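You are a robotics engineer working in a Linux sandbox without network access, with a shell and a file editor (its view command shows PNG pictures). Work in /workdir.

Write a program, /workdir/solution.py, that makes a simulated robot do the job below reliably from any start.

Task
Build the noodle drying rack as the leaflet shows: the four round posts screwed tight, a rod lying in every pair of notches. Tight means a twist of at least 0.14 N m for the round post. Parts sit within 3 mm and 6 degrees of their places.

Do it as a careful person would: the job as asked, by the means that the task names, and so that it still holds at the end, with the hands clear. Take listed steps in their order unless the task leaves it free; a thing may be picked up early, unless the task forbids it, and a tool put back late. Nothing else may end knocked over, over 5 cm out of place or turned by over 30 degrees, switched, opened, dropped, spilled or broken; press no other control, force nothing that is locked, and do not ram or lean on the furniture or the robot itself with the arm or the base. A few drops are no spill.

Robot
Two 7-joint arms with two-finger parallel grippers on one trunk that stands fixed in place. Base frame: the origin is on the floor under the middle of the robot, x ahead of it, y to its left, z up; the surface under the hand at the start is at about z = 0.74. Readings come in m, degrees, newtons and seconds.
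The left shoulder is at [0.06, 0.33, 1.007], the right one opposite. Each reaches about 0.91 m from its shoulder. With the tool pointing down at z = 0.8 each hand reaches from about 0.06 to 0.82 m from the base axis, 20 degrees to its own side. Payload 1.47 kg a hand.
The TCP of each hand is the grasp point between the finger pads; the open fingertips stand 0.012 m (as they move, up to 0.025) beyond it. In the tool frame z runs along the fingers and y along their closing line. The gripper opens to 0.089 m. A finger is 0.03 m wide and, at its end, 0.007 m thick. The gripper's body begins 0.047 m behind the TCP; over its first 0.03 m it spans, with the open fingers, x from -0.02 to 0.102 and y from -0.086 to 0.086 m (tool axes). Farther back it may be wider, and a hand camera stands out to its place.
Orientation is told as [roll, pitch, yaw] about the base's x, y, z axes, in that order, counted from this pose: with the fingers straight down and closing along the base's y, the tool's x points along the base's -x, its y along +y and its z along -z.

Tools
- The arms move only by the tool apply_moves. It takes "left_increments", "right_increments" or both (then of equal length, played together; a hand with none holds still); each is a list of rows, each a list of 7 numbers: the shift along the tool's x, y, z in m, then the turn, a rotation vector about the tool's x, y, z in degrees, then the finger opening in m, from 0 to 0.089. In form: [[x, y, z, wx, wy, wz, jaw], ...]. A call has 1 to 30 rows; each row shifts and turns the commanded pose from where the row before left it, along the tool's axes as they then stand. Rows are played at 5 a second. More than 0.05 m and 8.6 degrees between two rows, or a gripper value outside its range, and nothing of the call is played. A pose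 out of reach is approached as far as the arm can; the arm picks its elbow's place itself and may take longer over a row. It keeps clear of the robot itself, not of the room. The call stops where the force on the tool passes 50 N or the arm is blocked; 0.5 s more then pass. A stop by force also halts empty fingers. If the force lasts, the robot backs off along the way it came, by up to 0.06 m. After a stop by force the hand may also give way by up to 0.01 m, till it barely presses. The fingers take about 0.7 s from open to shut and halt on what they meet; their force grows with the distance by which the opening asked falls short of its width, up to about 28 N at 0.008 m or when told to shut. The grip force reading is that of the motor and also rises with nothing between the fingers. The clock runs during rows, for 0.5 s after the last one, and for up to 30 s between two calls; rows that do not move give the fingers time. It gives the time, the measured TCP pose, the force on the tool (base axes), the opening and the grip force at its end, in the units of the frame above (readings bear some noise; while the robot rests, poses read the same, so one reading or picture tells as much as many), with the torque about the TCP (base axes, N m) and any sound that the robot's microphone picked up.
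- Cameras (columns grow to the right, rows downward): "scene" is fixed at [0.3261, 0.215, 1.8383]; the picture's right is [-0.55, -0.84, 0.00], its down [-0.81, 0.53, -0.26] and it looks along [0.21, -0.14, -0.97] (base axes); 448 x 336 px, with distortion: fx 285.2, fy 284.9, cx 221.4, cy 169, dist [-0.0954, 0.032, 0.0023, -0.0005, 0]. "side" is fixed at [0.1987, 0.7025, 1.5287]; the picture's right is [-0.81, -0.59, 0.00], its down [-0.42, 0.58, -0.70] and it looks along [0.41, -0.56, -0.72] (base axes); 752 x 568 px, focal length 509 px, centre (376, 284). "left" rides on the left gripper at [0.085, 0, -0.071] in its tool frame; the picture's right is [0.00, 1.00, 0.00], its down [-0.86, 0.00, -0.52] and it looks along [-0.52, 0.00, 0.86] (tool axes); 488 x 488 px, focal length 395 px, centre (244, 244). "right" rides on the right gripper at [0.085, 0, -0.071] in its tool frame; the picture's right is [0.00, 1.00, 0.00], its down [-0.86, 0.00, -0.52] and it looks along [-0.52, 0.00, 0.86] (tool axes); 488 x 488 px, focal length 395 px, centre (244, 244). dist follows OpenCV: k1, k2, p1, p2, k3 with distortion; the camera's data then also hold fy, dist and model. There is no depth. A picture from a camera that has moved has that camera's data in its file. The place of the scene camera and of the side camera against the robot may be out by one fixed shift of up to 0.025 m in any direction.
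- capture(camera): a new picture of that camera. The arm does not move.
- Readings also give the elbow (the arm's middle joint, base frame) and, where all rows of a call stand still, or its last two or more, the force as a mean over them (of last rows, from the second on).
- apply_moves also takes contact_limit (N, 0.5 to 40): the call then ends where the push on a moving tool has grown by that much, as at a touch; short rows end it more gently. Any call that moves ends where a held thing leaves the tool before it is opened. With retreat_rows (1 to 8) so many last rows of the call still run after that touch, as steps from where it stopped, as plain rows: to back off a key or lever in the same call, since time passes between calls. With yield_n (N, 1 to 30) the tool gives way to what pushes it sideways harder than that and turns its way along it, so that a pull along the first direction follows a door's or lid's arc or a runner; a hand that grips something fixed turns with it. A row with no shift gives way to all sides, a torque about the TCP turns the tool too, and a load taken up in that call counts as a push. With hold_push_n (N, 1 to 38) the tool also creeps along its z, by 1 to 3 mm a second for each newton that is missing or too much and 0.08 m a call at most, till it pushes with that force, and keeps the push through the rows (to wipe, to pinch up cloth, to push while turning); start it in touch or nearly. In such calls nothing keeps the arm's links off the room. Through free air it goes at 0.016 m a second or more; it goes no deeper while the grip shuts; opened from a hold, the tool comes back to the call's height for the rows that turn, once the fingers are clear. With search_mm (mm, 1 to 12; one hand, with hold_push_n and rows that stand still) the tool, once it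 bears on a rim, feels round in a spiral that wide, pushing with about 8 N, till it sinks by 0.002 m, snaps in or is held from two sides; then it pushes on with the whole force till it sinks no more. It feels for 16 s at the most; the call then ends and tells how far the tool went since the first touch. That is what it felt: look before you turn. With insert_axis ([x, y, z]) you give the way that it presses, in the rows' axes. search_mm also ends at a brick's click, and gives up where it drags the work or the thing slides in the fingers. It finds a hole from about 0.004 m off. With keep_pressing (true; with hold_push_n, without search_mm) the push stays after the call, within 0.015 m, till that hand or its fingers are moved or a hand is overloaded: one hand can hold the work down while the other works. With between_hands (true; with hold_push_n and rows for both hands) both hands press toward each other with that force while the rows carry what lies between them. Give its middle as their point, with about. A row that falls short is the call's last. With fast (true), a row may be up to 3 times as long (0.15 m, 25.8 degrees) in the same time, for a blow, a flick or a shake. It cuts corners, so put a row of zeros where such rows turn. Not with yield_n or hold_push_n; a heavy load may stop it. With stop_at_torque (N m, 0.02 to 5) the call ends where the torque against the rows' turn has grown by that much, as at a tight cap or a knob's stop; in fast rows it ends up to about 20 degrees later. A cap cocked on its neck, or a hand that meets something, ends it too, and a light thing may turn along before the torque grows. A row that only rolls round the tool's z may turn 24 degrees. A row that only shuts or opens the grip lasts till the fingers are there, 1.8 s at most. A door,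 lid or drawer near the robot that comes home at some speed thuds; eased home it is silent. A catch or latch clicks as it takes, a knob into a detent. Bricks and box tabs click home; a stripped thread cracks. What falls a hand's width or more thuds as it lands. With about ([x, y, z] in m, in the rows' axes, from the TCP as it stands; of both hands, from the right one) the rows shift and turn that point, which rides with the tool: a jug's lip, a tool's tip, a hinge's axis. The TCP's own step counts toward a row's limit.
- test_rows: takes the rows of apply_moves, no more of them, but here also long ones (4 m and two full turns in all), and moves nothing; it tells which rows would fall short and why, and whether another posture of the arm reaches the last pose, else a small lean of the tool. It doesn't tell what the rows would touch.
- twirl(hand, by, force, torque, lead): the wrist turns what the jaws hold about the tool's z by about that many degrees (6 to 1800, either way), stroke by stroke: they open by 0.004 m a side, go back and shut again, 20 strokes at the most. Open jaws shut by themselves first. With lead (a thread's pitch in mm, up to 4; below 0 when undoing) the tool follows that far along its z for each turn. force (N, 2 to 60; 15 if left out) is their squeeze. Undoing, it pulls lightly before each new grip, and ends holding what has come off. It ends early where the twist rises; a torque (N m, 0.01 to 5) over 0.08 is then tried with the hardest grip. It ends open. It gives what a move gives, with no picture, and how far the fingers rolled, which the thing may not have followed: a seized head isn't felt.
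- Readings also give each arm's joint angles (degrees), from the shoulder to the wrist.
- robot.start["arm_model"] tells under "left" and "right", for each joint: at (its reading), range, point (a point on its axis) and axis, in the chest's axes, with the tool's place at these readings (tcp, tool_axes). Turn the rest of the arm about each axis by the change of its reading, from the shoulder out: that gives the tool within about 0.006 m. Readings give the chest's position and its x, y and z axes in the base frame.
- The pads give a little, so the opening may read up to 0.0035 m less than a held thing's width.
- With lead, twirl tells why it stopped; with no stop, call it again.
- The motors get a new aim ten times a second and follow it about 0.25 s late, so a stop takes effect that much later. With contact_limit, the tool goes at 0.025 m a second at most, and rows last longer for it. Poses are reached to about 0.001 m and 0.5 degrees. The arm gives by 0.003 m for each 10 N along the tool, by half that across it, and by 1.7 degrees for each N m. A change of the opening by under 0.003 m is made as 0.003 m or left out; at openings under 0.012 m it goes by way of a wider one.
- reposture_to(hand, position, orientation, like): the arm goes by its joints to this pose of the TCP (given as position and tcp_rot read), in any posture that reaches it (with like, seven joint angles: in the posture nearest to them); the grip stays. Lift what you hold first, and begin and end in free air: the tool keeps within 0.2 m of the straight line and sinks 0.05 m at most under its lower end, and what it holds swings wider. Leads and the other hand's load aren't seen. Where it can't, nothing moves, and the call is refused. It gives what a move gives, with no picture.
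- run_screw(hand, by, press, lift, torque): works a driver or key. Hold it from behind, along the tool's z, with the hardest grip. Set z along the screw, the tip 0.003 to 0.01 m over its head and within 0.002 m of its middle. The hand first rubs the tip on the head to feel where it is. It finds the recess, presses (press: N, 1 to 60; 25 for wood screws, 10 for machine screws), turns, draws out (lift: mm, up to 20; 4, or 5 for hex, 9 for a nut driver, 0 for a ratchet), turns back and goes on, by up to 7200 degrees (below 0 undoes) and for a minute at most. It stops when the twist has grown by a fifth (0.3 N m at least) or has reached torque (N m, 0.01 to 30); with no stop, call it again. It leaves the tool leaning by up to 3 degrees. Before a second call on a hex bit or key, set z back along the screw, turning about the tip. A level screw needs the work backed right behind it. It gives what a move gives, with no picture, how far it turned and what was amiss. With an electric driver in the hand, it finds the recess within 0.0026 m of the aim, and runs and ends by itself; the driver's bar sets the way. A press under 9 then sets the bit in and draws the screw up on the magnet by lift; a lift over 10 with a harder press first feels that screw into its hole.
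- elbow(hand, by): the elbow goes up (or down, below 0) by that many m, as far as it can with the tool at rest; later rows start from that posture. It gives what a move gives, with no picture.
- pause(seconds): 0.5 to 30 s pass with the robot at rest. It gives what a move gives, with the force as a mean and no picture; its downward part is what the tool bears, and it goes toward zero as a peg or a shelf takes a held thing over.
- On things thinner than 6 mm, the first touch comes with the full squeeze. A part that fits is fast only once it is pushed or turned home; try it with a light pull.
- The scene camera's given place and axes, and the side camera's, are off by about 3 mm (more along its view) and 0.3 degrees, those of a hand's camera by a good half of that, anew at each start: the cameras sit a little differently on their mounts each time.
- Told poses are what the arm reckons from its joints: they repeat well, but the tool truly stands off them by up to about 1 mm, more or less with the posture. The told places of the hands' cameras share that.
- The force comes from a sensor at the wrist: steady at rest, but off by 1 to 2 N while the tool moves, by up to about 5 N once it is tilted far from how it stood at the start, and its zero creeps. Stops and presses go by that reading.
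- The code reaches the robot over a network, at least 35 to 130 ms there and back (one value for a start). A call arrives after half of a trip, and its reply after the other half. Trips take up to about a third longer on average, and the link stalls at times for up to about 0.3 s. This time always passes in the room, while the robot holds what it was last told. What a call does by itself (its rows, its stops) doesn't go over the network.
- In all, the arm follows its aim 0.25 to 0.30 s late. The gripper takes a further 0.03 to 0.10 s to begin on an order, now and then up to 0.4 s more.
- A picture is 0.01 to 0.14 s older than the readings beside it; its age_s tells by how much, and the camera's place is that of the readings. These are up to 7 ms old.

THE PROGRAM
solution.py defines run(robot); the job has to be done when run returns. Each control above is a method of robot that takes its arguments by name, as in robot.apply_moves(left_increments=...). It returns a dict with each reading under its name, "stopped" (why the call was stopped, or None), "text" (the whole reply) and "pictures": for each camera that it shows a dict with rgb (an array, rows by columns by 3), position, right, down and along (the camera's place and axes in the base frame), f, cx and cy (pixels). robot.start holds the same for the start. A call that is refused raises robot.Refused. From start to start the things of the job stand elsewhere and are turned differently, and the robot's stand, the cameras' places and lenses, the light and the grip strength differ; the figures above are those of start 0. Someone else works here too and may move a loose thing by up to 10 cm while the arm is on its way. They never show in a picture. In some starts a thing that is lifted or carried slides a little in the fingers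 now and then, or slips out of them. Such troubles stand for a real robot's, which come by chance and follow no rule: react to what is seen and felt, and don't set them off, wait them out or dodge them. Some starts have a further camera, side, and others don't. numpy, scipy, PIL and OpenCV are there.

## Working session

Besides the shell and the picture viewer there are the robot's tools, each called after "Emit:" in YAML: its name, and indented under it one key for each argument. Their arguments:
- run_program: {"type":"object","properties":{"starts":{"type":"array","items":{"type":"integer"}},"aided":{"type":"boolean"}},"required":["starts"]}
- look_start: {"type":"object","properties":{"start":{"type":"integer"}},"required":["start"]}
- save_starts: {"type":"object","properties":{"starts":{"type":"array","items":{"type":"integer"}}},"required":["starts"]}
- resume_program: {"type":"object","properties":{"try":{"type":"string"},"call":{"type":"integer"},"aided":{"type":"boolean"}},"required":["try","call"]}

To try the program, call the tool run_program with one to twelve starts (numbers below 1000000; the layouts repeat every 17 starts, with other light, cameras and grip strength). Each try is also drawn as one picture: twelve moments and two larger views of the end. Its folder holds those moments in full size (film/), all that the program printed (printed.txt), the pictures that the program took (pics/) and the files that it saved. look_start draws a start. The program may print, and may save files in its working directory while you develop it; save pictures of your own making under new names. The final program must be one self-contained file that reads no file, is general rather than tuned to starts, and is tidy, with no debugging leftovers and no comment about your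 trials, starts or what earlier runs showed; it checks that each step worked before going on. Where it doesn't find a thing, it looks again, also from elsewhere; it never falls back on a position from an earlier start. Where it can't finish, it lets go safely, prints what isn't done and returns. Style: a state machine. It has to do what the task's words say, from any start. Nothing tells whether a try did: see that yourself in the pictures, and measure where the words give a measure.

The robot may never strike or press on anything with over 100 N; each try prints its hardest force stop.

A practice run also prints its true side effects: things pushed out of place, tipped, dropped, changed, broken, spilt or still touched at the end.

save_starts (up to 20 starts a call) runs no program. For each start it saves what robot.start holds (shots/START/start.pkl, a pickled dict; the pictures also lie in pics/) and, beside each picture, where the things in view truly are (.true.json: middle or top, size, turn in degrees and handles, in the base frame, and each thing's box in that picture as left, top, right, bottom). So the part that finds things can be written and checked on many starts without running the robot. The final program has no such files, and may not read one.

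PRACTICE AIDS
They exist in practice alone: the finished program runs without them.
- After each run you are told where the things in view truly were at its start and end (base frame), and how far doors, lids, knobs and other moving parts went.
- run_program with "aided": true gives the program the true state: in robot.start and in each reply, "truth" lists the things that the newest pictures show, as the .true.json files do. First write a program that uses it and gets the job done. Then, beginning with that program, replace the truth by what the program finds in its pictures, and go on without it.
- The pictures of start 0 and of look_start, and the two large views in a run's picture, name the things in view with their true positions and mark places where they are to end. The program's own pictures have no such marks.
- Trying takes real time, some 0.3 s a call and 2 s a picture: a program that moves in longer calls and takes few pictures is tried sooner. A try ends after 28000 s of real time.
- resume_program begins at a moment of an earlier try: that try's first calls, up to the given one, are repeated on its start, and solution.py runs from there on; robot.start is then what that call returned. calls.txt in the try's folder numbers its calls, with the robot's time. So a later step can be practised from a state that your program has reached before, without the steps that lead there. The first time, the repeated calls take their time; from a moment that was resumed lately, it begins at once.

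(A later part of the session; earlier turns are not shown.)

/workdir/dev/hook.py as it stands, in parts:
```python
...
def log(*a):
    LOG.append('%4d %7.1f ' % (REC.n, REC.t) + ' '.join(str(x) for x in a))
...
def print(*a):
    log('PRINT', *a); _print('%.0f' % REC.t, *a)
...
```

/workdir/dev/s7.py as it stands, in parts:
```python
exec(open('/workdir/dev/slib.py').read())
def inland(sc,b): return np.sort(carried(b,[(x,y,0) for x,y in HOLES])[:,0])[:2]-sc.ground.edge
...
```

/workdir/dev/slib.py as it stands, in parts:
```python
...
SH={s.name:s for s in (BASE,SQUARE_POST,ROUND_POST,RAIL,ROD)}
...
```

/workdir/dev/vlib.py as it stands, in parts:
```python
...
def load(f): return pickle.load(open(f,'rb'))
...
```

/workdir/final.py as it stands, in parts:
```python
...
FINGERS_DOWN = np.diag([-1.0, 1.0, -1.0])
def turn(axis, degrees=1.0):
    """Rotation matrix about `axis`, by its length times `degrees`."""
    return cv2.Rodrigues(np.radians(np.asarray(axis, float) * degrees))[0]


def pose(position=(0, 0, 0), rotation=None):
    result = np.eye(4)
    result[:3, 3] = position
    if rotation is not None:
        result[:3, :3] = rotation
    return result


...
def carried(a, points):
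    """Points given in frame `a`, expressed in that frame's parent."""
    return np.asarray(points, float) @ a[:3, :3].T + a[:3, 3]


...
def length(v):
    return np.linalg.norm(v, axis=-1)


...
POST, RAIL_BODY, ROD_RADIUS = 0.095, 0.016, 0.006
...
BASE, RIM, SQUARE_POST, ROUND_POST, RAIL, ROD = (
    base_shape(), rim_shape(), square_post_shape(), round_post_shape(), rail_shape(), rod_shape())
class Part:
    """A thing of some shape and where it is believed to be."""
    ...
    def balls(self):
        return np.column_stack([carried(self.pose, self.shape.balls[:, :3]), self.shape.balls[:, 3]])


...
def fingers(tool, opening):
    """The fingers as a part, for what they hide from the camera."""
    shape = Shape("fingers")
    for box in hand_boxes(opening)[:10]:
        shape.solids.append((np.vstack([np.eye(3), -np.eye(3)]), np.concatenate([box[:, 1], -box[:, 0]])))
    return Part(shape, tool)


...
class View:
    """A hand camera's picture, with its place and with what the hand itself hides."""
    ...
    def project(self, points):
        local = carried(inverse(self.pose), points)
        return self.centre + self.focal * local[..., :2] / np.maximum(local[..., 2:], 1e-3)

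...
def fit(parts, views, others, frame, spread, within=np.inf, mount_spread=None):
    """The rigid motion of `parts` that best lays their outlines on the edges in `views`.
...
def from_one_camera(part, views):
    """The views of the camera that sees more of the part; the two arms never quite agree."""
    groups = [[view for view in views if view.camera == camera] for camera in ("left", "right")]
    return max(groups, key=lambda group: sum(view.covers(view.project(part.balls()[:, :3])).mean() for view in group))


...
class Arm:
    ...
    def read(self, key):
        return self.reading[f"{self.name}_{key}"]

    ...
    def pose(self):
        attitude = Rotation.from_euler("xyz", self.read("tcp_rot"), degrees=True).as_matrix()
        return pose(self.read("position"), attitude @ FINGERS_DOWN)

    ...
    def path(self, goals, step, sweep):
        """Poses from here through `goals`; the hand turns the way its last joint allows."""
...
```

View /workdir/v/a.png

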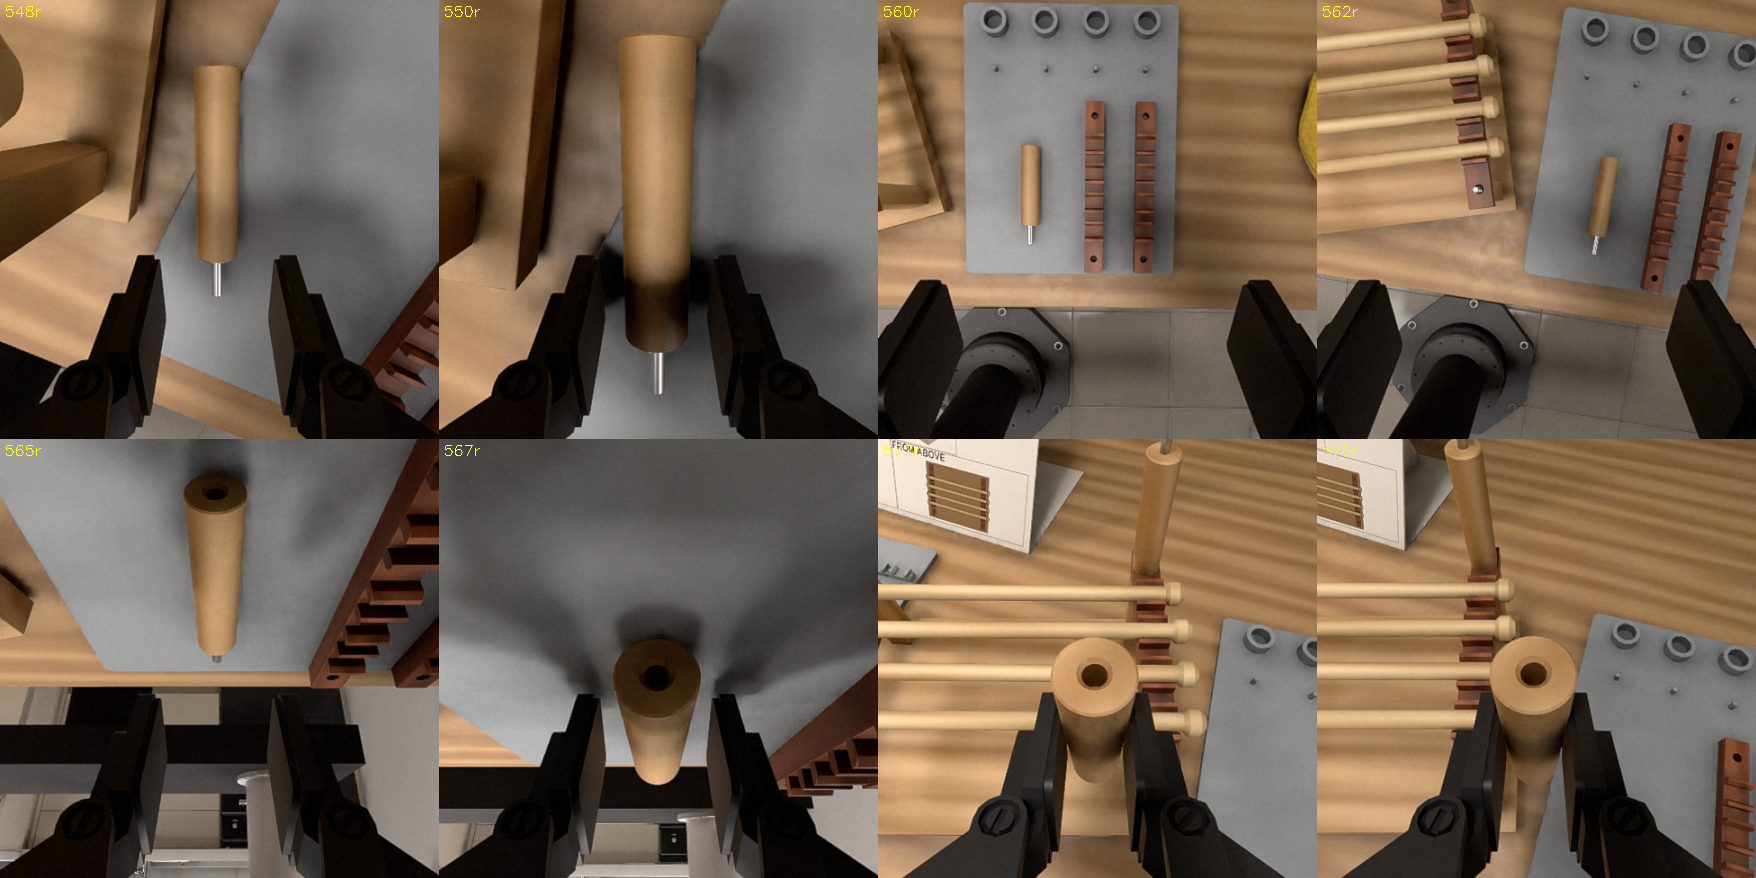

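```bash
cd /workdir; sed -n 60,214p src/b_parts.py; cat src/c_vision.py; cat dev/replay.py
```

```text
            self.ring(height * Z, Z, radius, 16 if radius > 0.005 else 6, (below, above))
        for low, high, slope in zip(profile, profile[1:], slopes[1:]):
            out, up, _ = toward(slope)
            normals += [out * toward(angle) + up * Z for angle in range(0, 360, 30)]
            offsets += [0.965 * low[0] * out + low[1] * up] * 12
            count = max(1, round(length(high - low) / 0.004))
            self.flanks += [(*(low + (high - low) * (k + 0.5) / count), out, up) for k in range(count)]
        self.solids.append((np.array(normals), np.array(offsets)))
        return self

    def chain(self, radius, low, high, x=0.0, y=0.0):
        heights = np.linspace(low, high, 1 + int(np.ceil((high - low) / 0.008)))
        self.balls = np.vstack([self.balls, [[x, y, z, radius] for z in heights]])
        return self

    def outline(self, eye):
        """Points and directions of the edges that face an eye at `eye`."""
        sight = unit(eye - self.edges[:, 0])
        facing = np.einsum("nk,nfk->nf", sight, self.edges[:, 2:]).max(1) > 0.03
        points, directions = [self.edges[facing, 0]], [self.edges[facing, 1]]
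        radius, height, out, up = np.reshape(self.flanks, (-1, 4, 1)).transpose(1, 0, 2)
        cosine = (radius * out + (height - eye[2]) * up) / (out * length(eye[:2]) + 1e-9)
        grazed = np.abs(cosine[:, 0]) < 1.0
        for side in (-1, 1):
            ahead = toward(heading(eye))
            rim = cosine * ahead + side * np.sqrt(np.maximum(1 - cosine ** 2, 0.0)) * np.cross(Z, ahead)
            points.append((radius * rim + height * Z)[grazed])
            directions.append((out * Z - up * rim)[grazed])
        return np.concatenate(points), np.concatenate(directions)

    def hides(self, eye, points, margin):
        """Which points lie behind the body, grown by `margin`, as seen from `eye`."""
        hidden = np.zeros(len(points), bool)
        for normals, offsets in self.solids:
            rate = (points - eye) @ normals.T
            crossing = (offsets + margin - normals @ eye) / np.where(rate == 0, 1e-12, rate)
            enters = np.where(rate < 0, crossing, 0.0).max(1)
            leaves = np.where(rate >= 0, crossing, 1.0).min(1)
            hidden |= enters < np.minimum(leaves, 1.0)
        return hidden


def base_shape():
    """Origin in the middle of the top face, x along the long side."""
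    shape = Shape("base").box((-BASE_HALF[0], BASE_HALF[0]), (-BASE_HALF[1], BASE_HALF[1]), (TABLE - BASE_TOP, 0.0))
    for x, y in HOLES:
        shape.ring((x, y, 0.0), Z, 0.00735, 4)
    for x, y in itertools.product((-0.1, 0.0, 0.1), (-0.06, 0.0, 0.06)):
        shape.chain(0.013, -0.013, -0.013, x, y)
    return shape


def rim_shape():
    """The upper edge of the base, as something to keep clear of."""
    shape, corners = Shape("rim"), BASE_HALF * [(1, 1), (-1, 1), (-1, -1), (1, -1)]
    for x, y in np.linspace(corners, np.roll(corners, 1, 0), 32, endpoint=False).reshape(-1, 2):
        shape.chain(0.001, 0.0, 0.0, x, y)
    return shape


def square_post_shape():
    """Origin in the middle of the shoulder, z toward the stud."""
    shape = Shape("square post").box((-POST_HALF, POST_HALF), (-POST_HALF, POST_HALF), (0.0, POST))
    shape.box((-0.007, 0.007), (-0.007, 0.007), (-TENON, 0.0)).lathe((0.003, POST), (0.003, POST + STUD - 0.001))
    return shape.chain(0.007, -0.007, 0.0).chain(0.012, 0.011, POST - 0.011).chain(0.003, POST, POST + STUD - 0.003)


def round_post_shape():
    """Origin in the middle of the threaded end, z toward the pin."""
    shape = Shape("round post").lathe((POST_HALF, 0.001), (POST_HALF, POST - 0.001))
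    shape.lathe((0.003, POST), (0.003, POST + PIN - 0.001))
    return shape.chain(0.011, 0.010, POST - 0.010).chain(0.003, POST, POST + PIN - 0.003)


def rail_shape():
    """Origin in the middle of the underside, x toward the teeth, z along the rail."""
    shape = Shape("rail").box((0.0, RAIL_BODY), (-0.011, 0.011), (-0.102, 0.102))
    tooth = [(0.016, 0.007), (0.016, 0.012), (0.025, 0.012), (0.025, 0.009), (0.023, 0.007)]
    for notch, side in itertools.product(NOTCHES, (-1, 1)):
        shape.prism([(x, notch + side * z) for x, z in tooth], 0.011, glued=True)
    for z in (-0.085, 0.085):
        shape.ring((RAIL_BODY, 0, z), X, 0.0041, 10).ring((0, 0, z), -X, 0.0041, 10)
    for y in (-0.003, 0.003):
        shape.chain(0.008, -0.094, 0.094, 0.008, y).chain(0.008, -0.056, 0.056, 0.017, y)
    return shape


def rod_shape():
    """Origin in the middle, z along the rod."""
    head = [(ROD_RADIUS, 0.1418), (0.0085, 0.144), (0.0085, 0.1515), (0.005, 0.155)]
    shape = Shape("rod").lathe((ROD_RADIUS, -0.1418), (ROD_RADIUS, 0.1418)).chain(ROD_RADIUS, -0.140, 0.140)
    shape.lathe(*head).lathe(*[(radius, -height) for radius, height in reversed(head)])
    return shape.chain(0.0085, -0.148, -0.148).chain(0.0085, 0.148, 0.148)


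BASE, RIM, SQUARE_POST, ROUND_POST, RAIL, ROD = (
    base_shape(), rim_shape(), square_post_shape(), round_post_shape(), rail_shape(), rod_shape())


class Part:
    """A thing of some shape and where it is believed to be."""

    def __init__(self, shape, where):
        self.shape, self.pose = shape, where

    @property
    def middle(self):
        return carried(self.pose, self.shape.balls[:, :3].mean(0))

    def balls(self):
        return np.column_stack([carried(self.pose, self.shape.balls[:, :3]), self.shape.balls[:, 3]])


def finger_tip(opening):
    """How far the fingertips stand beyond the tool point."""
    return np.interp(opening, (0.03, 0.05, 0.07, 0.089), (0.025, 0.023, 0.019, 0.012))


@functools.lru_cache(maxsize=64)
def hand_boxes(opening):
    """The hand as boxes (x, y and z ranges) in the tool frame: fingers first, then links, palm, camera, wrist."""
    inner, tip = opening / 2, finger_tip(opening)
    knuckle = np.interp(opening, (0.0, 0.089), (0.054, 0.086))
    finger = [((-0.015, 0.015), (inner, inner + 0.007), (tip - 0.010, tip)),
              ((-0.015, 0.015), (inner, inner + 0.012), (tip - 0.040, tip - 0.010)),
              ((-0.015, 0.015), (inner + 0.002, inner + 0.020), (-0.047, tip - 0.040)),
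              ((-0.010, 0.010), (inner + 0.012, (inner + 0.020 + knuckle) / 2), (-0.060, tip - 0.050)),
              ((-0.008, 0.008), (inner + 0.012, knuckle), (-0.080, tip - 0.060))]
    boxes = [(x, sorted(side * np.array(y)), z) for x, y, z in finger for side in (-1, 1)]
    return np.array(boxes + [((-0.028, 0.028), (-0.053, 0.053), (-0.080, -0.046)),
                             ((-0.056, 0.040), (-0.053, 0.053), (-0.180, -0.077)),
                             ((0.040, 0.104), (-0.018, 0.018), (-0.120, -0.056)),
                             ((-0.065, 0.065), (-0.065, 0.065), (-0.300, -0.180))])


@functools.lru_cache(maxsize=64)
def hand_corners(opening):
    return np.array([corner for box in hand_boxes(opening) for corner in itertools.product(*box)])


def hand_gap(boxes, tool, balls):
    """The smallest gap between some of the hand's boxes and any of the balls."""
    balls = balls[length(balls[:, :3] - carried(tool, (0, 0, -0.1))) < 0.25]
    local = carried(inverse(tool), balls[:, :3])[:, None]
    gaps = length(np.maximum(np.maximum(boxes[..., 0] - local, local - boxes[..., 1]), 0.0)) - balls[:, 3:]
    return gaps.min(initial=1.0)


def fingers(tool, opening):
    """The fingers as a part, for what they hide from the camera."""
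    shape = Shape("fingers")
    for box in hand_boxes(opening)[:10]:
        shape.solids.append((np.vstack([np.eye(3), -np.eye(3)]), np.concatenate([box[:, 1], -box[:, 0]])))
    return Part(shape, tool)


# ---------------------------------------------------------------- measuring in pictures

FAINT_EDGE = 0.03       # change of brightness per pixel, as a share of the brightness
GLARE = 245
FIELD_STEP = 1 / 3      # edge fields are kept as whole numbers of this size
TABLE_TONE = np.array([1.255, 1.0, 0.715])
Fit = namedtuple("Fit", "motion score seen mount")


def edge_field(image):
    """Colour gradients as a doubled-angle vector field, so that an edge's sign does not matter."""
    gx, gy = (np.atleast_3d(cv2.Sobel(image, cv2.CV_32F, *order, scale=0.125)) for order in ((1, 0), (0, 1)))
    return np.dstack([(gx * gx - gy * gy).mean(2), (2 * gx * gy).mean(2)])


def material(colour):
    """Which colours are those of plain wood, and which those of the red-brown rails."""
    red, green, blue = np.moveaxis(colour + 1.0, -1, 0)
    warmth, redness = (red - blue) / (red + blue), (red - green) / (red + green)
    warm = (warmth > 0.12) & (redness > 0.24 * warmth)
    return warm & (redness <= 0.56 * warmth), warm & (redness > 0.56 * warmth)


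def white_balance(pictures):
    """Gains that give the table top, the commonest warm colour, its usual tone."""
    colours = np.concatenate([picture["rgb"][:280:4, ::4].reshape(-1, 3) for picture in pictures]) + 1.0
    colours = colours[colours.max(1) < GLARE]
    ratios = colours / colours[:, 1:2]
    warmth = ratios[:, 0] / ratios[:, 2]
    return TABLE_TONE / np.median(ratios[warmth > np.median(warmth) * 0.9], 0)


def true_colour(rgb, balance):
    """The balanced picture; where its red has burnt out, that is restored as for wood."""
    colour = (rgb * balance).astype(np.float32)
    red, green, blue = np.moveaxis(colour, -1, 0)
    as_wood = green * np.minimum((green / (blue + 1.0)) ** 0.55, 1.3)
    colour[..., 0] = np.where(rgb[..., 0] > GLARE, np.maximum(red, as_wood), red)
    return colour


def saturated(squared_contrast, faint=FAINT_EDGE):
    squared_contrast = np.maximum(squared_contrast, 0.0)
    return squared_contrast / (squared_contrast + faint ** 2)


def sampled(image, pixels):
    pixels = pixels.astype(np.float32)
    return cv2.remap(image, pixels[..., 0], pixels[..., 1], cv2.INTER_LINEAR, borderMode=cv2.BORDER_REPLICATE)


class View:
    """A hand camera's picture, with its place and with what the hand itself hides."""

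    def __init__(self, picture, in_hand, camera, mount, balance):
        axes = np.column_stack([picture["right"], picture["down"], picture["along"]])
        self.pose = pose(picture["position"], Rotation.from_matrix(axes).as_matrix()) @ mount
        self.focal, self.centre = picture["f"], np.array([picture["cx"], picture["cy"]]) - 0.5
        self.colour = true_colour(picture["rgb"], balance)
        self.in_hand, self.camera = in_hand, camera
        self.light = cv2.GaussianBlur(self.colour.mean(2), (0, 0), 3) + 20
        fine = cv2.GaussianBlur(cv2.resize(self.colour, None, fx=2, fy=2, interpolation=cv2.INTER_CUBIC), (0, 0), 1.3)
        # wood may be as bright as a tray, so edges of hue count as well
        warmth = (fine[..., 0] - fine[..., 2]) / (fine[..., 0] + fine[..., 2] + 40)
        field = edge_field(fine) + edge_field(warmth) * cv2.resize(2 * self.light, None, fx=2, fy=2)[..., None] ** 2
        self.field = np.rint(np.clip(4 * field / FIELD_STEP, -32767, 32767)).astype(np.int16)

    def project(self, points):
        local = carried(inverse(self.pose), points)
        return self.centre + self.focal * local[..., :2] / np.maximum(local[..., 2:], 1e-3)

    def covers(self, pixels, border=4):
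        return np.all((pixels > border) & (pixels < np.array(self.light.shape[::-1]) - 1 - border), -1)

    def unhidden(self, points, parts, margin):
        free = np.ones(len(points), bool)
        for part in parts:
            frame = inverse(part.pose)
            free[free] = ~part.shape.hides(carried(frame, self.pose[:3, 3]), carried(frame, points[free]), margin)
        return free

    def silhouette(self, parts):
        """A mask of the pixels that show `parts`, with their rims."""
        mask = np.zeros(self.light.shape, np.uint8)
        for part in parts:
            balls = part.balls()
            depths = carried(inverse(self.pose), balls[:, :3])[:, 2]
            for pixel, radius, depth in zip(self.project(balls[:, :3]), balls[:, 3], depths):
                if depth > 0.05:
                    size = int(self.focal * (radius + 0.002) / depth + 1.5)
                    cv2.circle(mask, np.rint(pixel).astype(int).tolist(), size, 1, -1)
        return mask

    def outline(self, parts, others):
        """Visible edge points of `parts` in the room, and the edges' normals in the picture."""
        points, directions = [], []
        for part in parts:
            local, along = part.shape.outline(carried(inverse(part.pose), self.pose[:3, 3]))
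            points.append(carried(part.pose, local))
            directions.append(along @ part.pose[:3, :3].T)
        points, directions = np.concatenate(points), np.concatenate(directions)
        run = self.project(points + 1e-3 * directions) - self.project(points)
        keep = self.covers(self.project(points)) & (length(run) > 0.15)
        keep[keep] = self.unhidden(points[keep], parts, -0.0003)
        keep[keep] = self.unhidden(points[keep], self.in_hand, 0.002)
        keep[keep] = self.unhidden(points[keep], others, 0.0002)
        return points[keep], unit(run[keep]) @ np.array([[0.0, 1.0], [-1.0, 0.0]])

    def contrast(self, pixels, normals, offsets):
        """Squared contrast of edges along `normals`, at `offsets` pixels from `pixels`."""
        field = FIELD_STEP * sampled(self.field, 2 * (pixels[:, None] + offsets[:, None] * normals[:, None]) + 0.5)
        nx, ny = normals.T[..., None]
        across = field[..., 0] * (nx * nx - ny * ny) + field[..., 1] * 2 * nx * ny
        return across / sampled(self.light, pixels[:, None]) ** 2


def small_motion(values, frame):
    """A shift (m) and a turn (degrees) along the axes of `frame` and about its origin."""
    axes, origin = frame[:3, :3], frame[:3, 3]
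    spin = turn(axes @ values[3:6])
    return pose(origin - spin @ origin + axes @ values[:3], spin)


def edge_peaks(contrast, offsets):
    """Strength and exact offset of the local maxima along each row of `contrast`."""
    level = np.sqrt(np.maximum(contrast, 0.0))
    before, after = np.roll(level, 1, 1), np.roll(level, -1, 1)
    is_peak = (level > before) & (level >= after)
    is_peak[:, [0, -1]] = False
    shift = 0.5 * (after - before) / np.maximum(2 * level - before - after, 1e-9)
    return saturated(contrast) * is_peak, offsets + np.clip(shift, -0.5, 0.5) * (offsets[1] - offsets[0])


def best_guess(strength, offsets, slopes):
    """Of many trial motions, in units of the spread, the one that lays the outline on most edges."""
    random = np.random.default_rng(0)
    best = np.zeros(slopes.shape[1])
    rows = np.arange(len(slopes))[::1 + len(slopes) // 300]
    for scale, blur in ((1.0, 1.6), (0.35, 1.0)):
        width = blur / (offsets[1] - offsets[0])
        reach = np.arange(-int(3 * width), int(3 * width) + 1)
        near = np.max([np.roll(strength[rows], k, 1) * np.exp(-0.5 * (k / width) ** 2) for k in reach], 0)
        trials = best + scale * np.vstack([0 * best, random.normal(size=(3000, len(best)))])
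        columns = np.rint((trials @ slopes[rows].T - offsets[0]) / (offsets[1] - offsets[0])).astype(int)
        merit = near[np.arange(len(rows)), np.clip(columns, 0, len(offsets) - 1)].mean(1)
        best = trials[np.argmax(merit - 0.004 * np.sum(trials ** 2, 1))]
    return best


def fit(parts, views, others, frame, spread, within=np.inf, mount_spread=None):
    """The rigid motion of `parts` that best lays their outlines on the edges in `views`.

    `spread` gives the expected shifts and turns along the axes of `frame`; only edges `within` that distance
    of its origin count.  With `mount_spread` the camera's place on the hand is fitted as well.
    """
    spread = np.concatenate([spread, np.zeros(6) if mount_spread is None else mount_spread])
    free = np.flatnonzero(spread)
    state = np.zeros(len(free))

    def motions(values):
        full = np.zeros(12)
        full[free] = values * spread[free]
        return small_motion(full[:6], frame), small_motion(full[6:], np.eye(4))

    def pixels_at(values, view, points):
        motion, mount = motions(values)
        return view.project(carried(view.pose @ inverse(view.pose @ mount) @ motion, points))

    score, seen = 0.0, 0
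    for searching in (True, False, False):
        motion = motions(state)[0]
        moved = [Part(part.shape, motion @ part.pose) for part in parts]
        samples = []
        for view in views:
            points, normals = view.outline(moved, others)
            points = carried(inverse(motion), points)
            close = length(points - frame[:3, 3]) < within
            if close.sum() >= 8:
                points, normals = points[close], normals[close]
                pixels = pixels_at(state, view, points)
                slopes = [np.sum((pixels_at(state + 0.01 * step, view, points) - pixels) * normals, 1) / 0.01
                          for step in np.eye(len(free))]
                samples.append((view, pixels, normals, np.column_stack(slopes)))
        if not samples:
            return Fit(np.eye(4), 0.0, 0, np.eye(4))
        slopes = np.concatenate([sample[3] for sample in samples])
        span = np.clip(np.ceil(2.5 * length(slopes).max()), 6, 60) if searching else 6
        offsets = np.arange(-span, span + 0.1, 0.5)
        strength, place = edge_peaks(np.concatenate([view.contrast(pixels, normals, offsets)
                                                     for view, pixels, normals, _ in samples]), offsets)
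        change = best_guess(strength, offsets, slopes) if searching else np.zeros(len(free))
        rows = np.arange(len(slopes))
        for tolerance in (2.0, 1.5, 1.2, 1.0, 0.8, 0.8):
            support = strength * np.exp(-0.5 * ((place - (slopes @ change)[:, None]) / tolerance) ** 2)
            choice = support.argmax(1)
            weight = support[rows, choice]
            weighted = slopes.T * weight / 1.5 ** 2
            change = np.linalg.solve(weighted @ slopes + np.eye(len(free)), weighted @ place[rows, choice] - state)
        state, score, seen = state + change, weight.mean(), len(rows)
    motion, mount = motions(state)
    return Fit(motion, score, seen, mount)

"""Replays a recorded try offline: replay.load(folder, code) -> module, robot"""
import pickle, cv2, numpy as np, types, sys, os
class Refused(Exception): pass
def unpack(r):
    if isinstance(r, str): return r
    out = dict(r)
    out['pictures'] = {c: {**{k: v for k, v in p.items() if k != 'png'}, 'rgb': cv2.imdecode(p['png'], 1)} for c, p in r['pictures'].items()}
    return out
class Fake:
    Refused = Refused
    def __init__(s, folder, upto=None):
        first, s.calls = pickle.load(open(folder + '/calls.pkl', 'rb'))
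        s.start = unpack(first); s.i = 0; s.upto = upto or len(s.calls)
    def __getattr__(s, name):
        def call(**kw):
            if s.i >= s.upto: raise KeyboardInterrupt
            n, k, r = s.calls[s.i]
            if n != name:
                print('DIVERGED at', s.i, n, name); raise KeyboardInterrupt
            s.i += 1
            if isinstance(r, str): raise Refused(r)
            return unpack(r)
        return call
def module(path):
    m = types.ModuleType('sol'); sys.modules['sol'] = m
    exec(compile(open(path).read(), path, 'exec'), m.__dict__)
    return m
def load(folder, code=None, upto=None):
    return module(code or folder + '/solution.py'), Fake(folder, upto)
```

```bash
cd /workdir; ls dev/ts_* | wc -l; ls dev/ts_* | head -80 | tr '\n' ' '; ls runs | sed 's/_start.*//' | sort | uniq -c | tr '\n' ' '; ls runs/042_start164; grep -l "found \(round\|square\) post.*axis \[[^]]* -\?0\.[0-3]" runs/*/log.txt | tr '\n' ' '; df -h /workdir | tail -1
```

```text
221
dev/ts_022_start114_52.pkl dev/ts_022_start115_52.pkl dev/ts_022_start116_51.pkl dev/ts_022_start117_52.pkl dev/ts_022_start118_50.pkl dev/ts_022_start125_52.pkl dev/ts_022_start127_52.pkl dev/ts_022_start129_51.pkl dev/ts_022_start130_51.pkl dev/ts_023_start0_1007.pkl dev/ts_023_start0_1064.pkl dev/ts_023_start0_1230.pkl dev/ts_023_start0_1313.pkl dev/ts_023_start0_1358.pkl dev/ts_023_start0_1403.pkl dev/ts_023_start0_1441.pkl dev/ts_023_start0_1482.pkl dev/ts_023_start0_158.pkl dev/ts_023_start0_209.pkl dev/ts_023_start0_318.pkl dev/ts_023_start0_402.pkl dev/ts_023_start0_51.pkl dev/ts_023_start0_523.pkl dev/ts_023_start0_673.pkl dev/ts_023_start0_725.pkl dev/ts_023_start0_844.pkl dev/ts_023_start0_963.pkl dev/ts_023_start10_153.pkl dev/ts_023_start10_201.pkl dev/ts_023_start10_255.pkl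 dev/ts_023_start10_292.pkl dev/ts_023_start10_329.pkl dev/ts_023_start10_52.pkl dev/ts_023_start4_137.pkl dev/ts_023_start4_262.pkl dev/ts_023_start4_347.pkl dev/ts_023_start4_424.pkl dev/ts_023_start4_480.pkl dev/ts_023_start4_51.pkl dev/ts_023_start4_829.pkl dev/ts_023_start4_937.pkl dev/ts_023_start4_982.pkl dev/ts_023_start7_180.pkl dev/ts_023_start7_323.pkl dev/ts_023_start7_378.pkl dev/ts_023_start7_415.pkl dev/ts_023_start7_453.pkl dev/ts_023_start7_52.pkl dev/ts_024_start12_134.pkl dev/ts_024_start12_217.pkl dev/ts_024_start12_348.pkl dev/ts_024_start12_446.pkl dev/ts_024_start12_51.pkl dev/ts_024_start12_590.pkl dev/ts_024_start12_855.pkl dev/ts_024_start12_970.pkl dev/ts_024_start3_174.pkl dev/ts_024_start3_241.pkl dev/ts_024_start3_367.pkl dev/ts_024_start3_473.pkl dev/ts_024_start3_51.pkl dev/ts_024_start3_611.pkl dev/ts_024_start3_848.pkl dev/ts_026_start0_219.pkl dev/ts_026_start0_323.pkl dev/ts_026_start0_433.pkl dev/ts_026_start0_470.pkl dev/ts_026_start0_51.pkl dev/ts_026_start11_166.pkl dev/ts_026_start11_271.pkl dev/ts_026_start11_390.pkl dev/ts_026_start11_52.pkl dev/ts_026_start11_579.pkl dev/ts_026_start11_708.pkl dev/ts_026_start1_1210.pkl dev/ts_026_start1_1254.pkl dev/ts_026_start1_1339.pkl dev/ts_026_start1_134.pkl dev/ts_026_start1_1417.pkl dev/ts_026_start1_1494.pkl       1 002       1 003       1 004       1 005       8 006       1 007       1 008       1 009       1 010       1 011       1 012       1 013       3 014      10 015       1 016       4 017       1 018       8 019       1 021       9 022       4 023       3 024      12 025      12 026      10 027       1 028       1 029      12 030       2 031      12 037       4 038       2 039       3 040      12 041       6 042 calls.pkl
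calls.txt
film
film.png
log.txt
pics
printed.txt
solution.py
runs/016_start0/log.txt runs/017_start102/log.txt runs/017_start103/log.txt runs/017_start107/log.txt runs/017_start111/log.txt runs/019_start104/log.txt runs/019_start105/log.txt runs/019_start106/log.txt runs/019_start108/log.txt runs/019_start109/log.txt runs/019_start110/log.txt runs/019_start112/log.txt runs/019_start113/log.txt runs/022_start114/log.txt runs/022_start115/log.txt runs/022_start116/log.txt runs/022_start117/log.txt runs/022_start118/log.txt runs/022_start125/log.txt runs/022_start127/log.txt runs/022_start129/log.txt runs/022_start130/log.txt runs/023_start0/log.txt runs/023_start10/log.txt runs/023_start4/log.txt runs/023_start7/log.txt runs/024_start12/log.txt runs/024_start3/log.txt runs/024_start8/log.txt runs/025_start119/log.txt runs/025_start120/log.txt runs/025_start121/log.txt runs/025_start122/log.txt runs/025_start123/log.txt runs/025_start124/log.txt runs/025_start126/log.txt runs/025_start128/log.txt runs/025_start131/log.txt runs/025_start132/log.txt runs/025_start133/log.txt runs/025_start134/log.txt runs/026_start0/log.txt runs/026_start1/log.txt runs/026_start11/log.txt runs/026_start4/log.txt runs/026_start5/log.txt runs/026_start6/log.txt runs/026_start9/log.txt runs/027_start10/log.txt runs/027_start13/log.txt runs/027_start14/log.txt runs/027_start15/log.txt runs/027_start2/log.txt runs/027_start3/log.txt runs/027_start6/log.txt runs/027_start7/log.txt runs/027_start8/log.txt runs/027_start9/log.txt runs/031_start135/log.txt runs/031_start136/log.txt runs/037_start140/log.txt runs/037_start147/log.txt runs/037_start148/log.txt runs/037_start149/log.txt runs/037_start150/log.txt runs/037_start151/log.txt runs/037_start152/log.txt runs/037_start3052/log.txt runs/037_start3060/log.txt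 runs/037_start3071/log.txt runs/037_start3074/log.txt runs/037_start3095/log.txt runs/038_start136/log.txt runs/038_start151/log.txt runs/038_start3052/log.txt runs/038_start3074/log.txt runs/039_start149/log.txt runs/039_start3052/log.txt runs/040_start149/log.txt runs/040_start3052/log.txt runs/040_start3074/log.txt runs/041_start153/log.txt runs/041_start154/log.txt runs/041_start155/log.txt runs/041_start156/log.txt runs/041_start157/log.txt runs/041_start158/log.txt runs/041_start159/log.txt runs/041_start160/log.txt runs/041_start161/log.txt runs/041_start162/log.txt runs/041_start163/log.txt runs/041_start164/log.txt runs/042_start154/log.txt runs/042_start155/log.txt runs/042_start159/log.txt runs/042_start160/log.txt runs/042_start161/log.txt runs/042_start164/log.txt /dev/vda        252G   23G   59G  28% /
```

```bash
cd /workdir; python3 - <<'EOF'
import glob,re
for f in sorted(glob.glob('runs/0[234]*/log.txt')):
    out=[]
    for l in open(f):
        m=re.search(r'^\s*(\d+).*found (round|square) post.*axis \[([^]]*)\].* (\d\.\d\d)$',l)
        if m and abs(float(m.group(3).split()[2]))<0.7: out.append(m.group(1)+m.group(2)[0]+':'+m.group(4))
    if out: print(f[5:-8],' '.join(out))
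EOF
```

```text
022_start116 236s:0.76
022_start118 762r:0.44 881r:0.33 955r:0.00
023_start0 725r:0.58 963r:0.58 1064r:0.63 1482r:0.60
023_start10 201s:0.78 255s:0.77 292s:0.78 329s:0.78
023_start4 937r:0.64
023_start7 180s:0.78
024_start12 217s:0.84 590r:0.66 855r:0.69 970r:0.71
024_start3 473r:0.62 848r:0.67 923r:0.70 958r:0.67 995r:0.71
024_start8 121s:0.78
025_start122 393r:0.71 445r:0.86 824r:0.73
025_start123 456r:0.69
025_start126 380r:0.69
026_start1 134s:0.76 134s:0.60 212s:0.49 972r:0.76
026_start4 625r:0.84
026_start5 116s:0.73
026_start6 223s:0.73 708r:0.67 905r:0.84
026_start9 374r:0.60 418r:0.63 462r:0.67 513r:0.59 903r:0.77
027_start10 140s:0.77
027_start14 687r:0.60 797r:0.68 842r:0.68 886r:0.67 930r:0.65 974r:0.61 1011r:0.62
027_start15 120s:0.76 274s:0.72 603r:0.63 744r:0.62
027_start2 165s:0.81 209s:0.78 765r:0.68
027_start6 124s:0.77 228s:0.76 317s:0.72 702r:0.65 902r:0.74 1028r:0.72
027_start7 122s:0.73
027_start8 774r:0.66 837r:0.76 1004r:0.68 1048r:0.74 1093r:0.69 1137r:0.69 1183r:0.75 1222r:0.70 1266r:0.74 1309r:0.72 1354r:0.73 1399r:0.70
037_start140 390r:0.83
038_start3052 146s:0.69 741r:0.69
038_start3074 209s:0.47
039_start149 576r:0.63 772r:0.66 1118r:0.70 1392r:0.74 1429r:0.71 1466r:0.76 1504r:0.72 1541r:0.73
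040_start3052 175s:0.75 376s:0.45
040_start3074 51s:0.48 179s:0.64
041_start154 164s:0.53 351s:0.50 432s:0.47 471s:0.53 626s:0.47
041_start160 162s:0.78
042_start164 474r:0.75 635r:0.80
```

```bash
cd /workdir; cat > dev/flip_cases.py <<'EOF'
exec(open('/workdir/dev/slib.py').read())
import re
cases=[]
for f in sorted(glob.glob('/workdir/runs/0[234]*/log.txt')):
    found=[]
    for l in open(f):
        m=re.search(r'^\s*(\d+).*found (round|square) post \[([^]]*)\] axis \[([^]]*)\] x \[([^]]*)\].* (\d\.\d\d)$',l)
        if m and abs(float(m.group(4).split()[2]))<0.7 and float(m.group(6))>0.55: found.append(m)
    if not found or not os.path.exists(f[:-7]+'calls.pkl'): continue
    first,calls=load(f[:-7]+'calls.pkl'); last=None
    for m in found:
        n=int(m.group(1)); mid,z,x=(np.array(m.group(k).split(),float) for k in (3,4,5))
        if last is not None and length(mid-last)<0.01: continue
        last=mid
        shape=ROUND_POST if m.group(2)=='round' else SQUARE_POST
        R=Rotation.from_matrix(np.column_stack([x,np.cross(z,x),z])).as_matrix()
        P=pose(mid-R@shape.balls[:,:3].mean(0),R); views=[]
        caps=[(k,r) for nm,k,r in calls[max(n-45,0):n] if nm=='capture'][-16:]
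        for k,r in caps:
            c=k['camera']; p=r['pictures'][c]; 
            tool=pose(r[c+'_position'],Rotation.from_euler('xyz',r[c+'_tcp_rot'],degrees=True).as_matrix()@FINGERS_DOWN)
            views.append((p,tool,r[c+'_width'],c))
        cases.append((f.split('/')[-2]+'_%d'%n,shape.name,P,views))
    del calls
out=[]
for name,sn,P,views in cases:
    keep=[]
    for p,tool,w,c in views:
        loc=np.array([p['right'],p['down'],p['along']])@(Part(SH[sn],P).middle-np.array(p['position']))
        if np.abs(loc[:2]/loc[2]).max()<0.7: keep.append((p,tool,w,c))
    out.append((name,sn,P,keep))
pickle.dump(out,open('/workdir/dev/flip.pkl','wb')); print(len(out))
EOF
time python3 dev/flip_cases.py
cat > dev/flip_test.py <<'EOF'
exec(open('/workdir/dev/slib.py').read())
def pin(part,views):
    return fit([part],views,[],pose(carried(part.pose,(0,0,POST+0.014))),[0.0005]*3+[0,0,0],0.0125)
ims=[]
for i,(name,sn,P,vs) in enumerate(load('/workdir/dev/flip.pkl')):
    views=[View({**p,'rgb':cv2.imdecode(p['png'],1)},[fingers(t,w)],c,np.eye(4),np.ones(3)) for p,t,w,c in vs]
    part=Part(SH[sn],P); views=from_one_camera(part,views)
    res=[]
    for q in (P,P@pose(POST*Z,turn(X,180))):
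        a=Part(SH[sn],q); f=fit([a],views,[],pose(a.middle,a.pose[:3,:3]),[.002,.002,.002,1,1,0]); a.pose=f.motion@a.pose
        g=pin(a,views); res.append((f.score,g.score,g.seen,a))
    print(i,name,sn[0],len(views),' | '.join('%.2f pin %.2f %3d'%r[:3] for r in res),'FLIP' if res[1][1]>res[0][1] else '',flush=True)
    a=res[0][3]; v=min(views,key=lambda v:length(v.project(a.middle)-244)); c=v.project(a.middle)
    im=cv2.warpAffine(v.colour[...,::-1].clip(0,255).astype(np.uint8),np.array([[1.3,0,80-1.3*c[0]],[0,1.3,80-1.3*c[1]]]),(160,160),flags=cv2.INTER_CUBIC)
    t=(v.project(carried(a.pose,(0,0,POST+0.032)))-c)*1.3+80; cv2.circle(im,(int(t[0]),int(t[1])),2,(0,0,255),-1); cv2.putText(im,str(i),(2,12),0,.45,(0,255,255)); ims.append(im)
while len(ims)%11: ims.append(ims[0]*0)
os.remove('v/a.png'); cv2.imwrite('v/a.png',np.vstack([np.hstack(ims[i:i+11]) for i in range(0,len(ims),11)]))
EOF
time python3 dev/flip_test.py
```

```text
Traceback (most recent call last):
  File "/workdir/dev/flip_cases.py", line 21, in <module>
    tool=pose(r[c+'_position'],Rotation.from_euler('xyz',r[c+'_tcp_rot'],degrees=True).as_matrix()@FINGERS_DOWN)
              ~^^^^^^^^^^^^^^^
KeyError: 'right_position'

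real	0m0.973s
user	0m0.597s
sys	0m0.151s
Traceback (most recent call last):
  File "/workdir/dev/flip_test.py", line 5, in <module>
    for i,(name,sn,P,vs) in enumerate(load('/workdir/dev/flip.pkl')):
                                      ~~~~^^^^^^^^^^^^^^^^^^^^^^^^^
  File "<string>", line 5, in load
FileNotFoundError: [Errno 2] No such file or directory: '/workdir/dev/flip.pkl'

real	0m0.445s
user	0m0.552s
sys	0m0.038s
```

View /workdir/v/a.png

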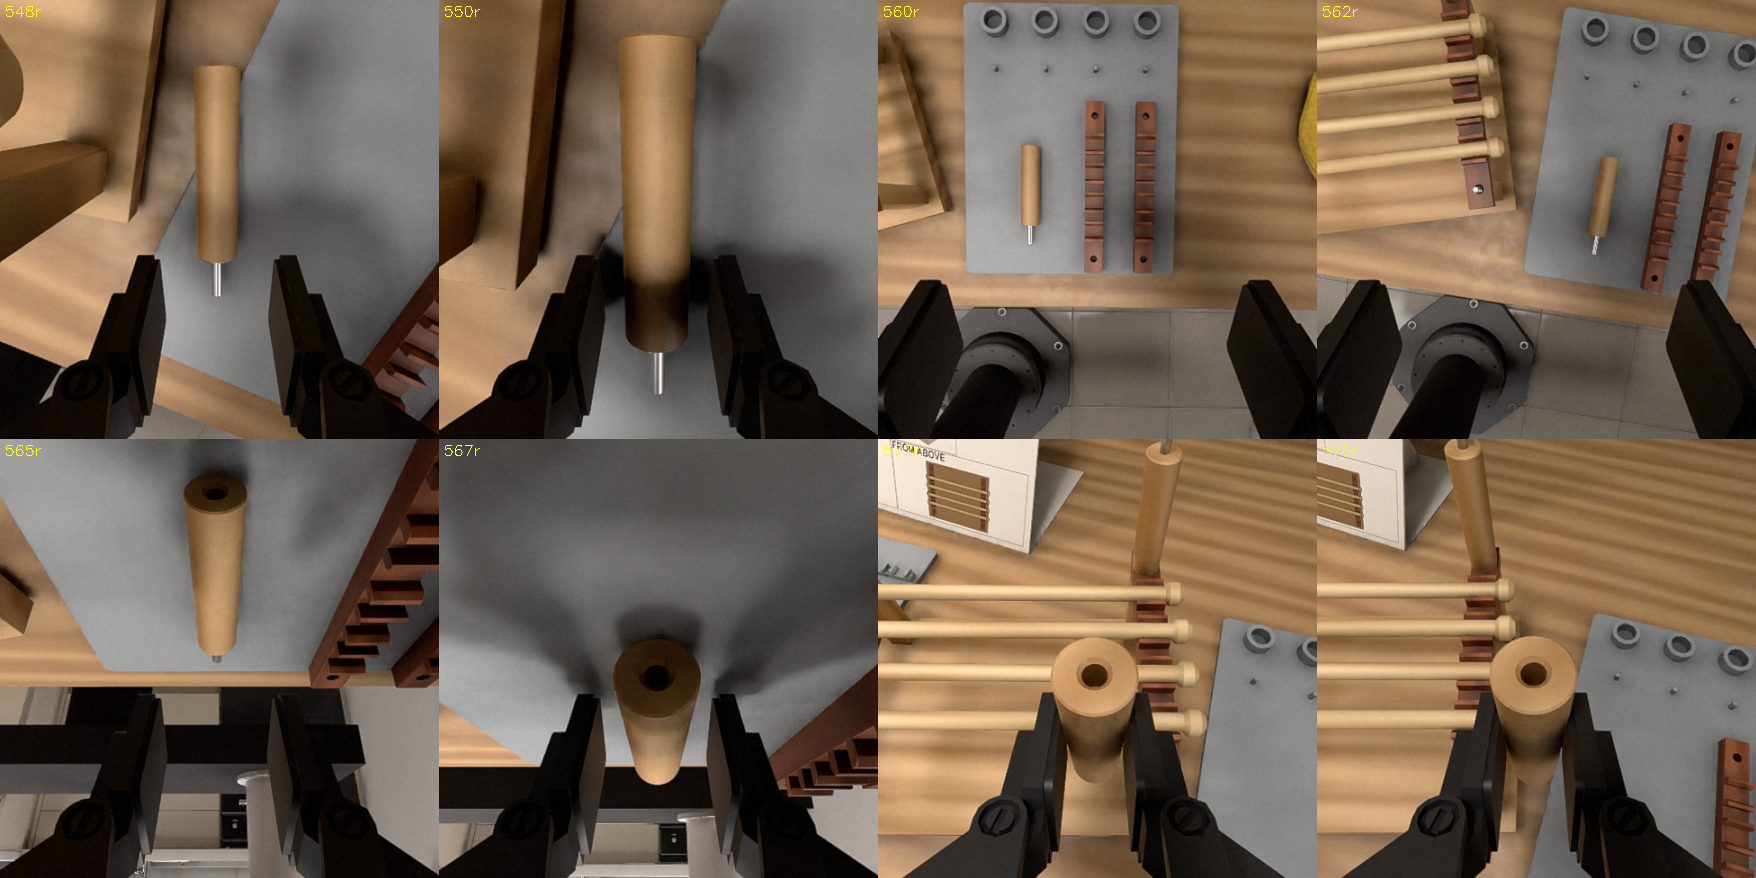

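```bash
cd /workdir; python3 - <<'EOF'
s=open('dev/flip_cases.py').read()
s=s.replace("""        caps=[(k,r) for nm,k,r in calls[max(n-45,0):n] if nm=='capture'][-16:]
        for k,r in caps:
            c=k['camera']; p=r['pictures'][c]; ""","""        caps=[j for j in range(max(n-45,1),n) if calls[j][0]=='capture'][-16:]
        for j in caps:
            c=calls[j][1]['camera']; p=calls[j][2]['pictures'][c]
            r=next(r for _,_,r in calls[j::-1] if not isinstance(r,str) and c+'_position' in r)""")
open('dev/flip_cases.py','w').write(s)
EOF
time python3 dev/flip_cases.py && time python3 dev/flip_test.py
```

```text
65
0 022_start116_236 s 6 0.68 pin 0.58  56 | 0.55 pin 0.13  42 
1 023_start0_725 r 6 0.43 pin 0.38 108 | 0.43 pin 0.07  57 
2 023_start0_963 r 3 0.55 pin 0.11  46 | 0.57 pin 0.09  33 
3 023_start0_1064 r 6 0.63 pin 0.43  98 | 0.60 pin 0.04  54 
4 023_start0_1482 r 3 0.58 pin 0.10  33 | 0.56 pin 0.08  33 
5 023_start10_201 s 8 0.74 pin 0.61  82 | 0.58 pin 0.06  66 
6 023_start4_937 r 3 0.61 pin 0.02  33 | 0.59 pin 0.05  33 FLIP
7 023_start7_180 s 6 0.69 pin 0.61  42 | 0.60 pin 0.10  38 
8 024_start12_217 s 6 0.75 pin 0.64  48 | 0.60 pin 0.23  56 
9 024_start12_590 r 8 0.61 pin 0.60  89 | 0.51 pin 0.09 123 
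10 024_start3_473 r 6 0.59 pin 0.52  57 | 0.50 pin 0.05  80 
11 024_start8_121 s 2 0.78 pin 0.59  24 | 0.62 pin 0.20  28 
12 025_start122_393 r 6 0.59 pin 0.19  75 | 0.62 pin 0.33  78 FLIP
13 025_start122_445 r 6 0.53 pin 0.27  85 | 0.59 pin 0.55  67 FLIP
14 025_start122_824 r 6 0.73 pin 0.43  66 | 0.68 pin 0.05  59 
15 025_start123_456 r 6 0.67 pin 0.42 105 | 0.62 pin 0.03  74 
16 025_start126_380 r 8 0.50 pin 0.34 133 | 0.49 pin 0.17  72 
17 026_start1_134 s 3 0.76 pin 0.43  27 | 0.66 pin 0.28  26 
18 026_start1_134 s 3 0.53 pin 0.12  14 | 0.49 pin 0.07  24 
19 026_start1_972 r 4 0.76 pin 0.33  28 | 0.62 pin 0.06  68 
20 026_start4_625 r 6 0.84 pin 0.68  67 | 0.75 pin 0.01  56 
21 026_start5_116 s 5 0.64 pin 0.38  54 | 0.52 pin 0.19  66 
22 026_start6_223 s 5 0.65 pin 0.63  40 | 0.52 pin 0.06  55 
23 026_start6_708 r 4 0.68 pin 0.50  15 | 0.55 pin 0.02  65 
24 026_start6_905 r 6 0.84 pin 0.49  28 | 0.73 pin 0.00  62 
25 026_start9_374 r 6 0.48 pin 0.63 100 | 0.39 pin 0.06  45 
26 026_start9_418 r 6 0.58 pin 0.46  80 | 0.54 pin 0.04  44 
27 026_start9_462 r 3 0.51 pin 0.00   0 | 0.48 pin 0.34  54 FLIP
28 026_start9_513 r 4 0.58 pin 0.43  51 | 0.55 pin 0.09  28 
29 026_start9_903 r 6 0.76 pin 0.41  28 | 0.62 pin 0.17 103 
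30 027_start10_140 s 5 0.76 pin 0.63  70 | 0.56 pin 0.03  31 
31 027_start14_687 r 6 0.22 pin 0.17  90 | 0.20 pin 0.08  80 
32 027_start14_797 r 6 0.26 pin 0.38  86 | 0.27 pin 0.15  78 
33 027_start14_842 r 6 0.22 pin 0.37  74 | 0.21 pin 0.27  93 
34 027_start14_886 r 6 0.25 pin 0.34  90 | 0.23 pin 0.24  77 
35 027_start14_974 r 6 0.36 pin 0.64  45 | 0.31 pin 0.21  98 
36 027_start15_120 s 3 0.77 pin 0.50  26 | 0.63 pin 0.16  42 
37 027_start15_274 s 6 0.51 pin 0.55  79 | 0.41 pin 0.13  52 
38 027_start15_603 r 4 0.59 pin 0.45  48 | 0.54 pin 0.05  45 
39 027_start15_744 r 3 0.59 pin 0.53  43 | 0.55 pin 0.12  28 
40 027_start2_165 s 3 0.79 pin 0.64  36 | 0.62 pin 0.20  42 
41 027_start2_209 s 3 0.78 pin 0.61  24 | 0.62 pin 0.08  28 
42 027_start2_765 r 6 0.66 pin 0.62  64 | 0.56 pin 0.08  64 
43 027_start6_124 s 6 0.76 pin 0.59  40 | 0.61 pin 0.15  82 
44 027_start6_228 s 6 0.80 pin 0.66  14 | 0.67 pin 0.09  54 
45 027_start6_317 s 6 0.70 pin 0.81  24 | 0.53 pin 0.08  64 
46 027_start6_702 r 7 0.52 pin 0.39  86 | 0.49 pin 0.20  87 
47 027_start6_902 r 6 0.53 pin 0.69  55 | 0.44 pin 0.23 105 
48 027_start6_1028 r 6 0.69 pin 0.50  66 | 0.62 pin 0.14  75 
49 027_start7_122 s 9 0.66 pin 0.56  92 | 0.54 pin 0.22 106 
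50 027_start8_774 r 8 0.53 pin 0.31 110 | 0.50 pin 0.06  90 
51 027_start8_837 r 6 0.76 pin 0.63  74 | 0.70 pin 0.13  46 
52 027_start8_1004 r 6 0.21 pin 0.17  72 | 0.24 pin 0.30  78 FLIP
53 027_start8_1048 r 6 0.30 pin 0.38  96 | 0.29 pin 0.23  70 
54 037_start140_390 r 6 0.67 pin 0.60  61 | 0.56 pin 0.05  70 
55 038_start3052_146 s 5 0.71 pin 0.65  37 | 0.58 pin 0.13  70 
56 038_start3052_741 r 5 0.62 pin 0.55  45 | 0.52 pin 0.09  79 
57 039_start149_576 r 6 0.54 pin 0.40  92 | 0.51 pin 0.10  66 
58 039_start149_772 r 10 0.43 pin 0.18 147 | 0.49 pin 0.43  86 FLIP
59 039_start149_1118 r 6 0.56 pin 0.53  60 | 0.54 pin 0.24  65 
60 040_start3052_175 s 2 0.66 pin 0.61  12 | 0.55 pin 0.07  28 
61 040_start3074_179 s 3 0.65 pin 0.45  12 | 0.64 pin 0.00   0 
62 041_start160_162 s 8 0.77 pin 0.82  66 | 0.60 pin 0.11  98 
63 042_start164_474 r 6 0.44 pin 0.13  83 | 0.50 pin 0.48  72 FLIP
64 042_start164_635 r 6 0.78 pin 0.53  56 | 0.69 pin 0.08  64 
real	0m8.892s
user	0m3.953s
sys	0m2.423s

real	0m49.600s
user	0m59.088s
sys	0m2.315s
```

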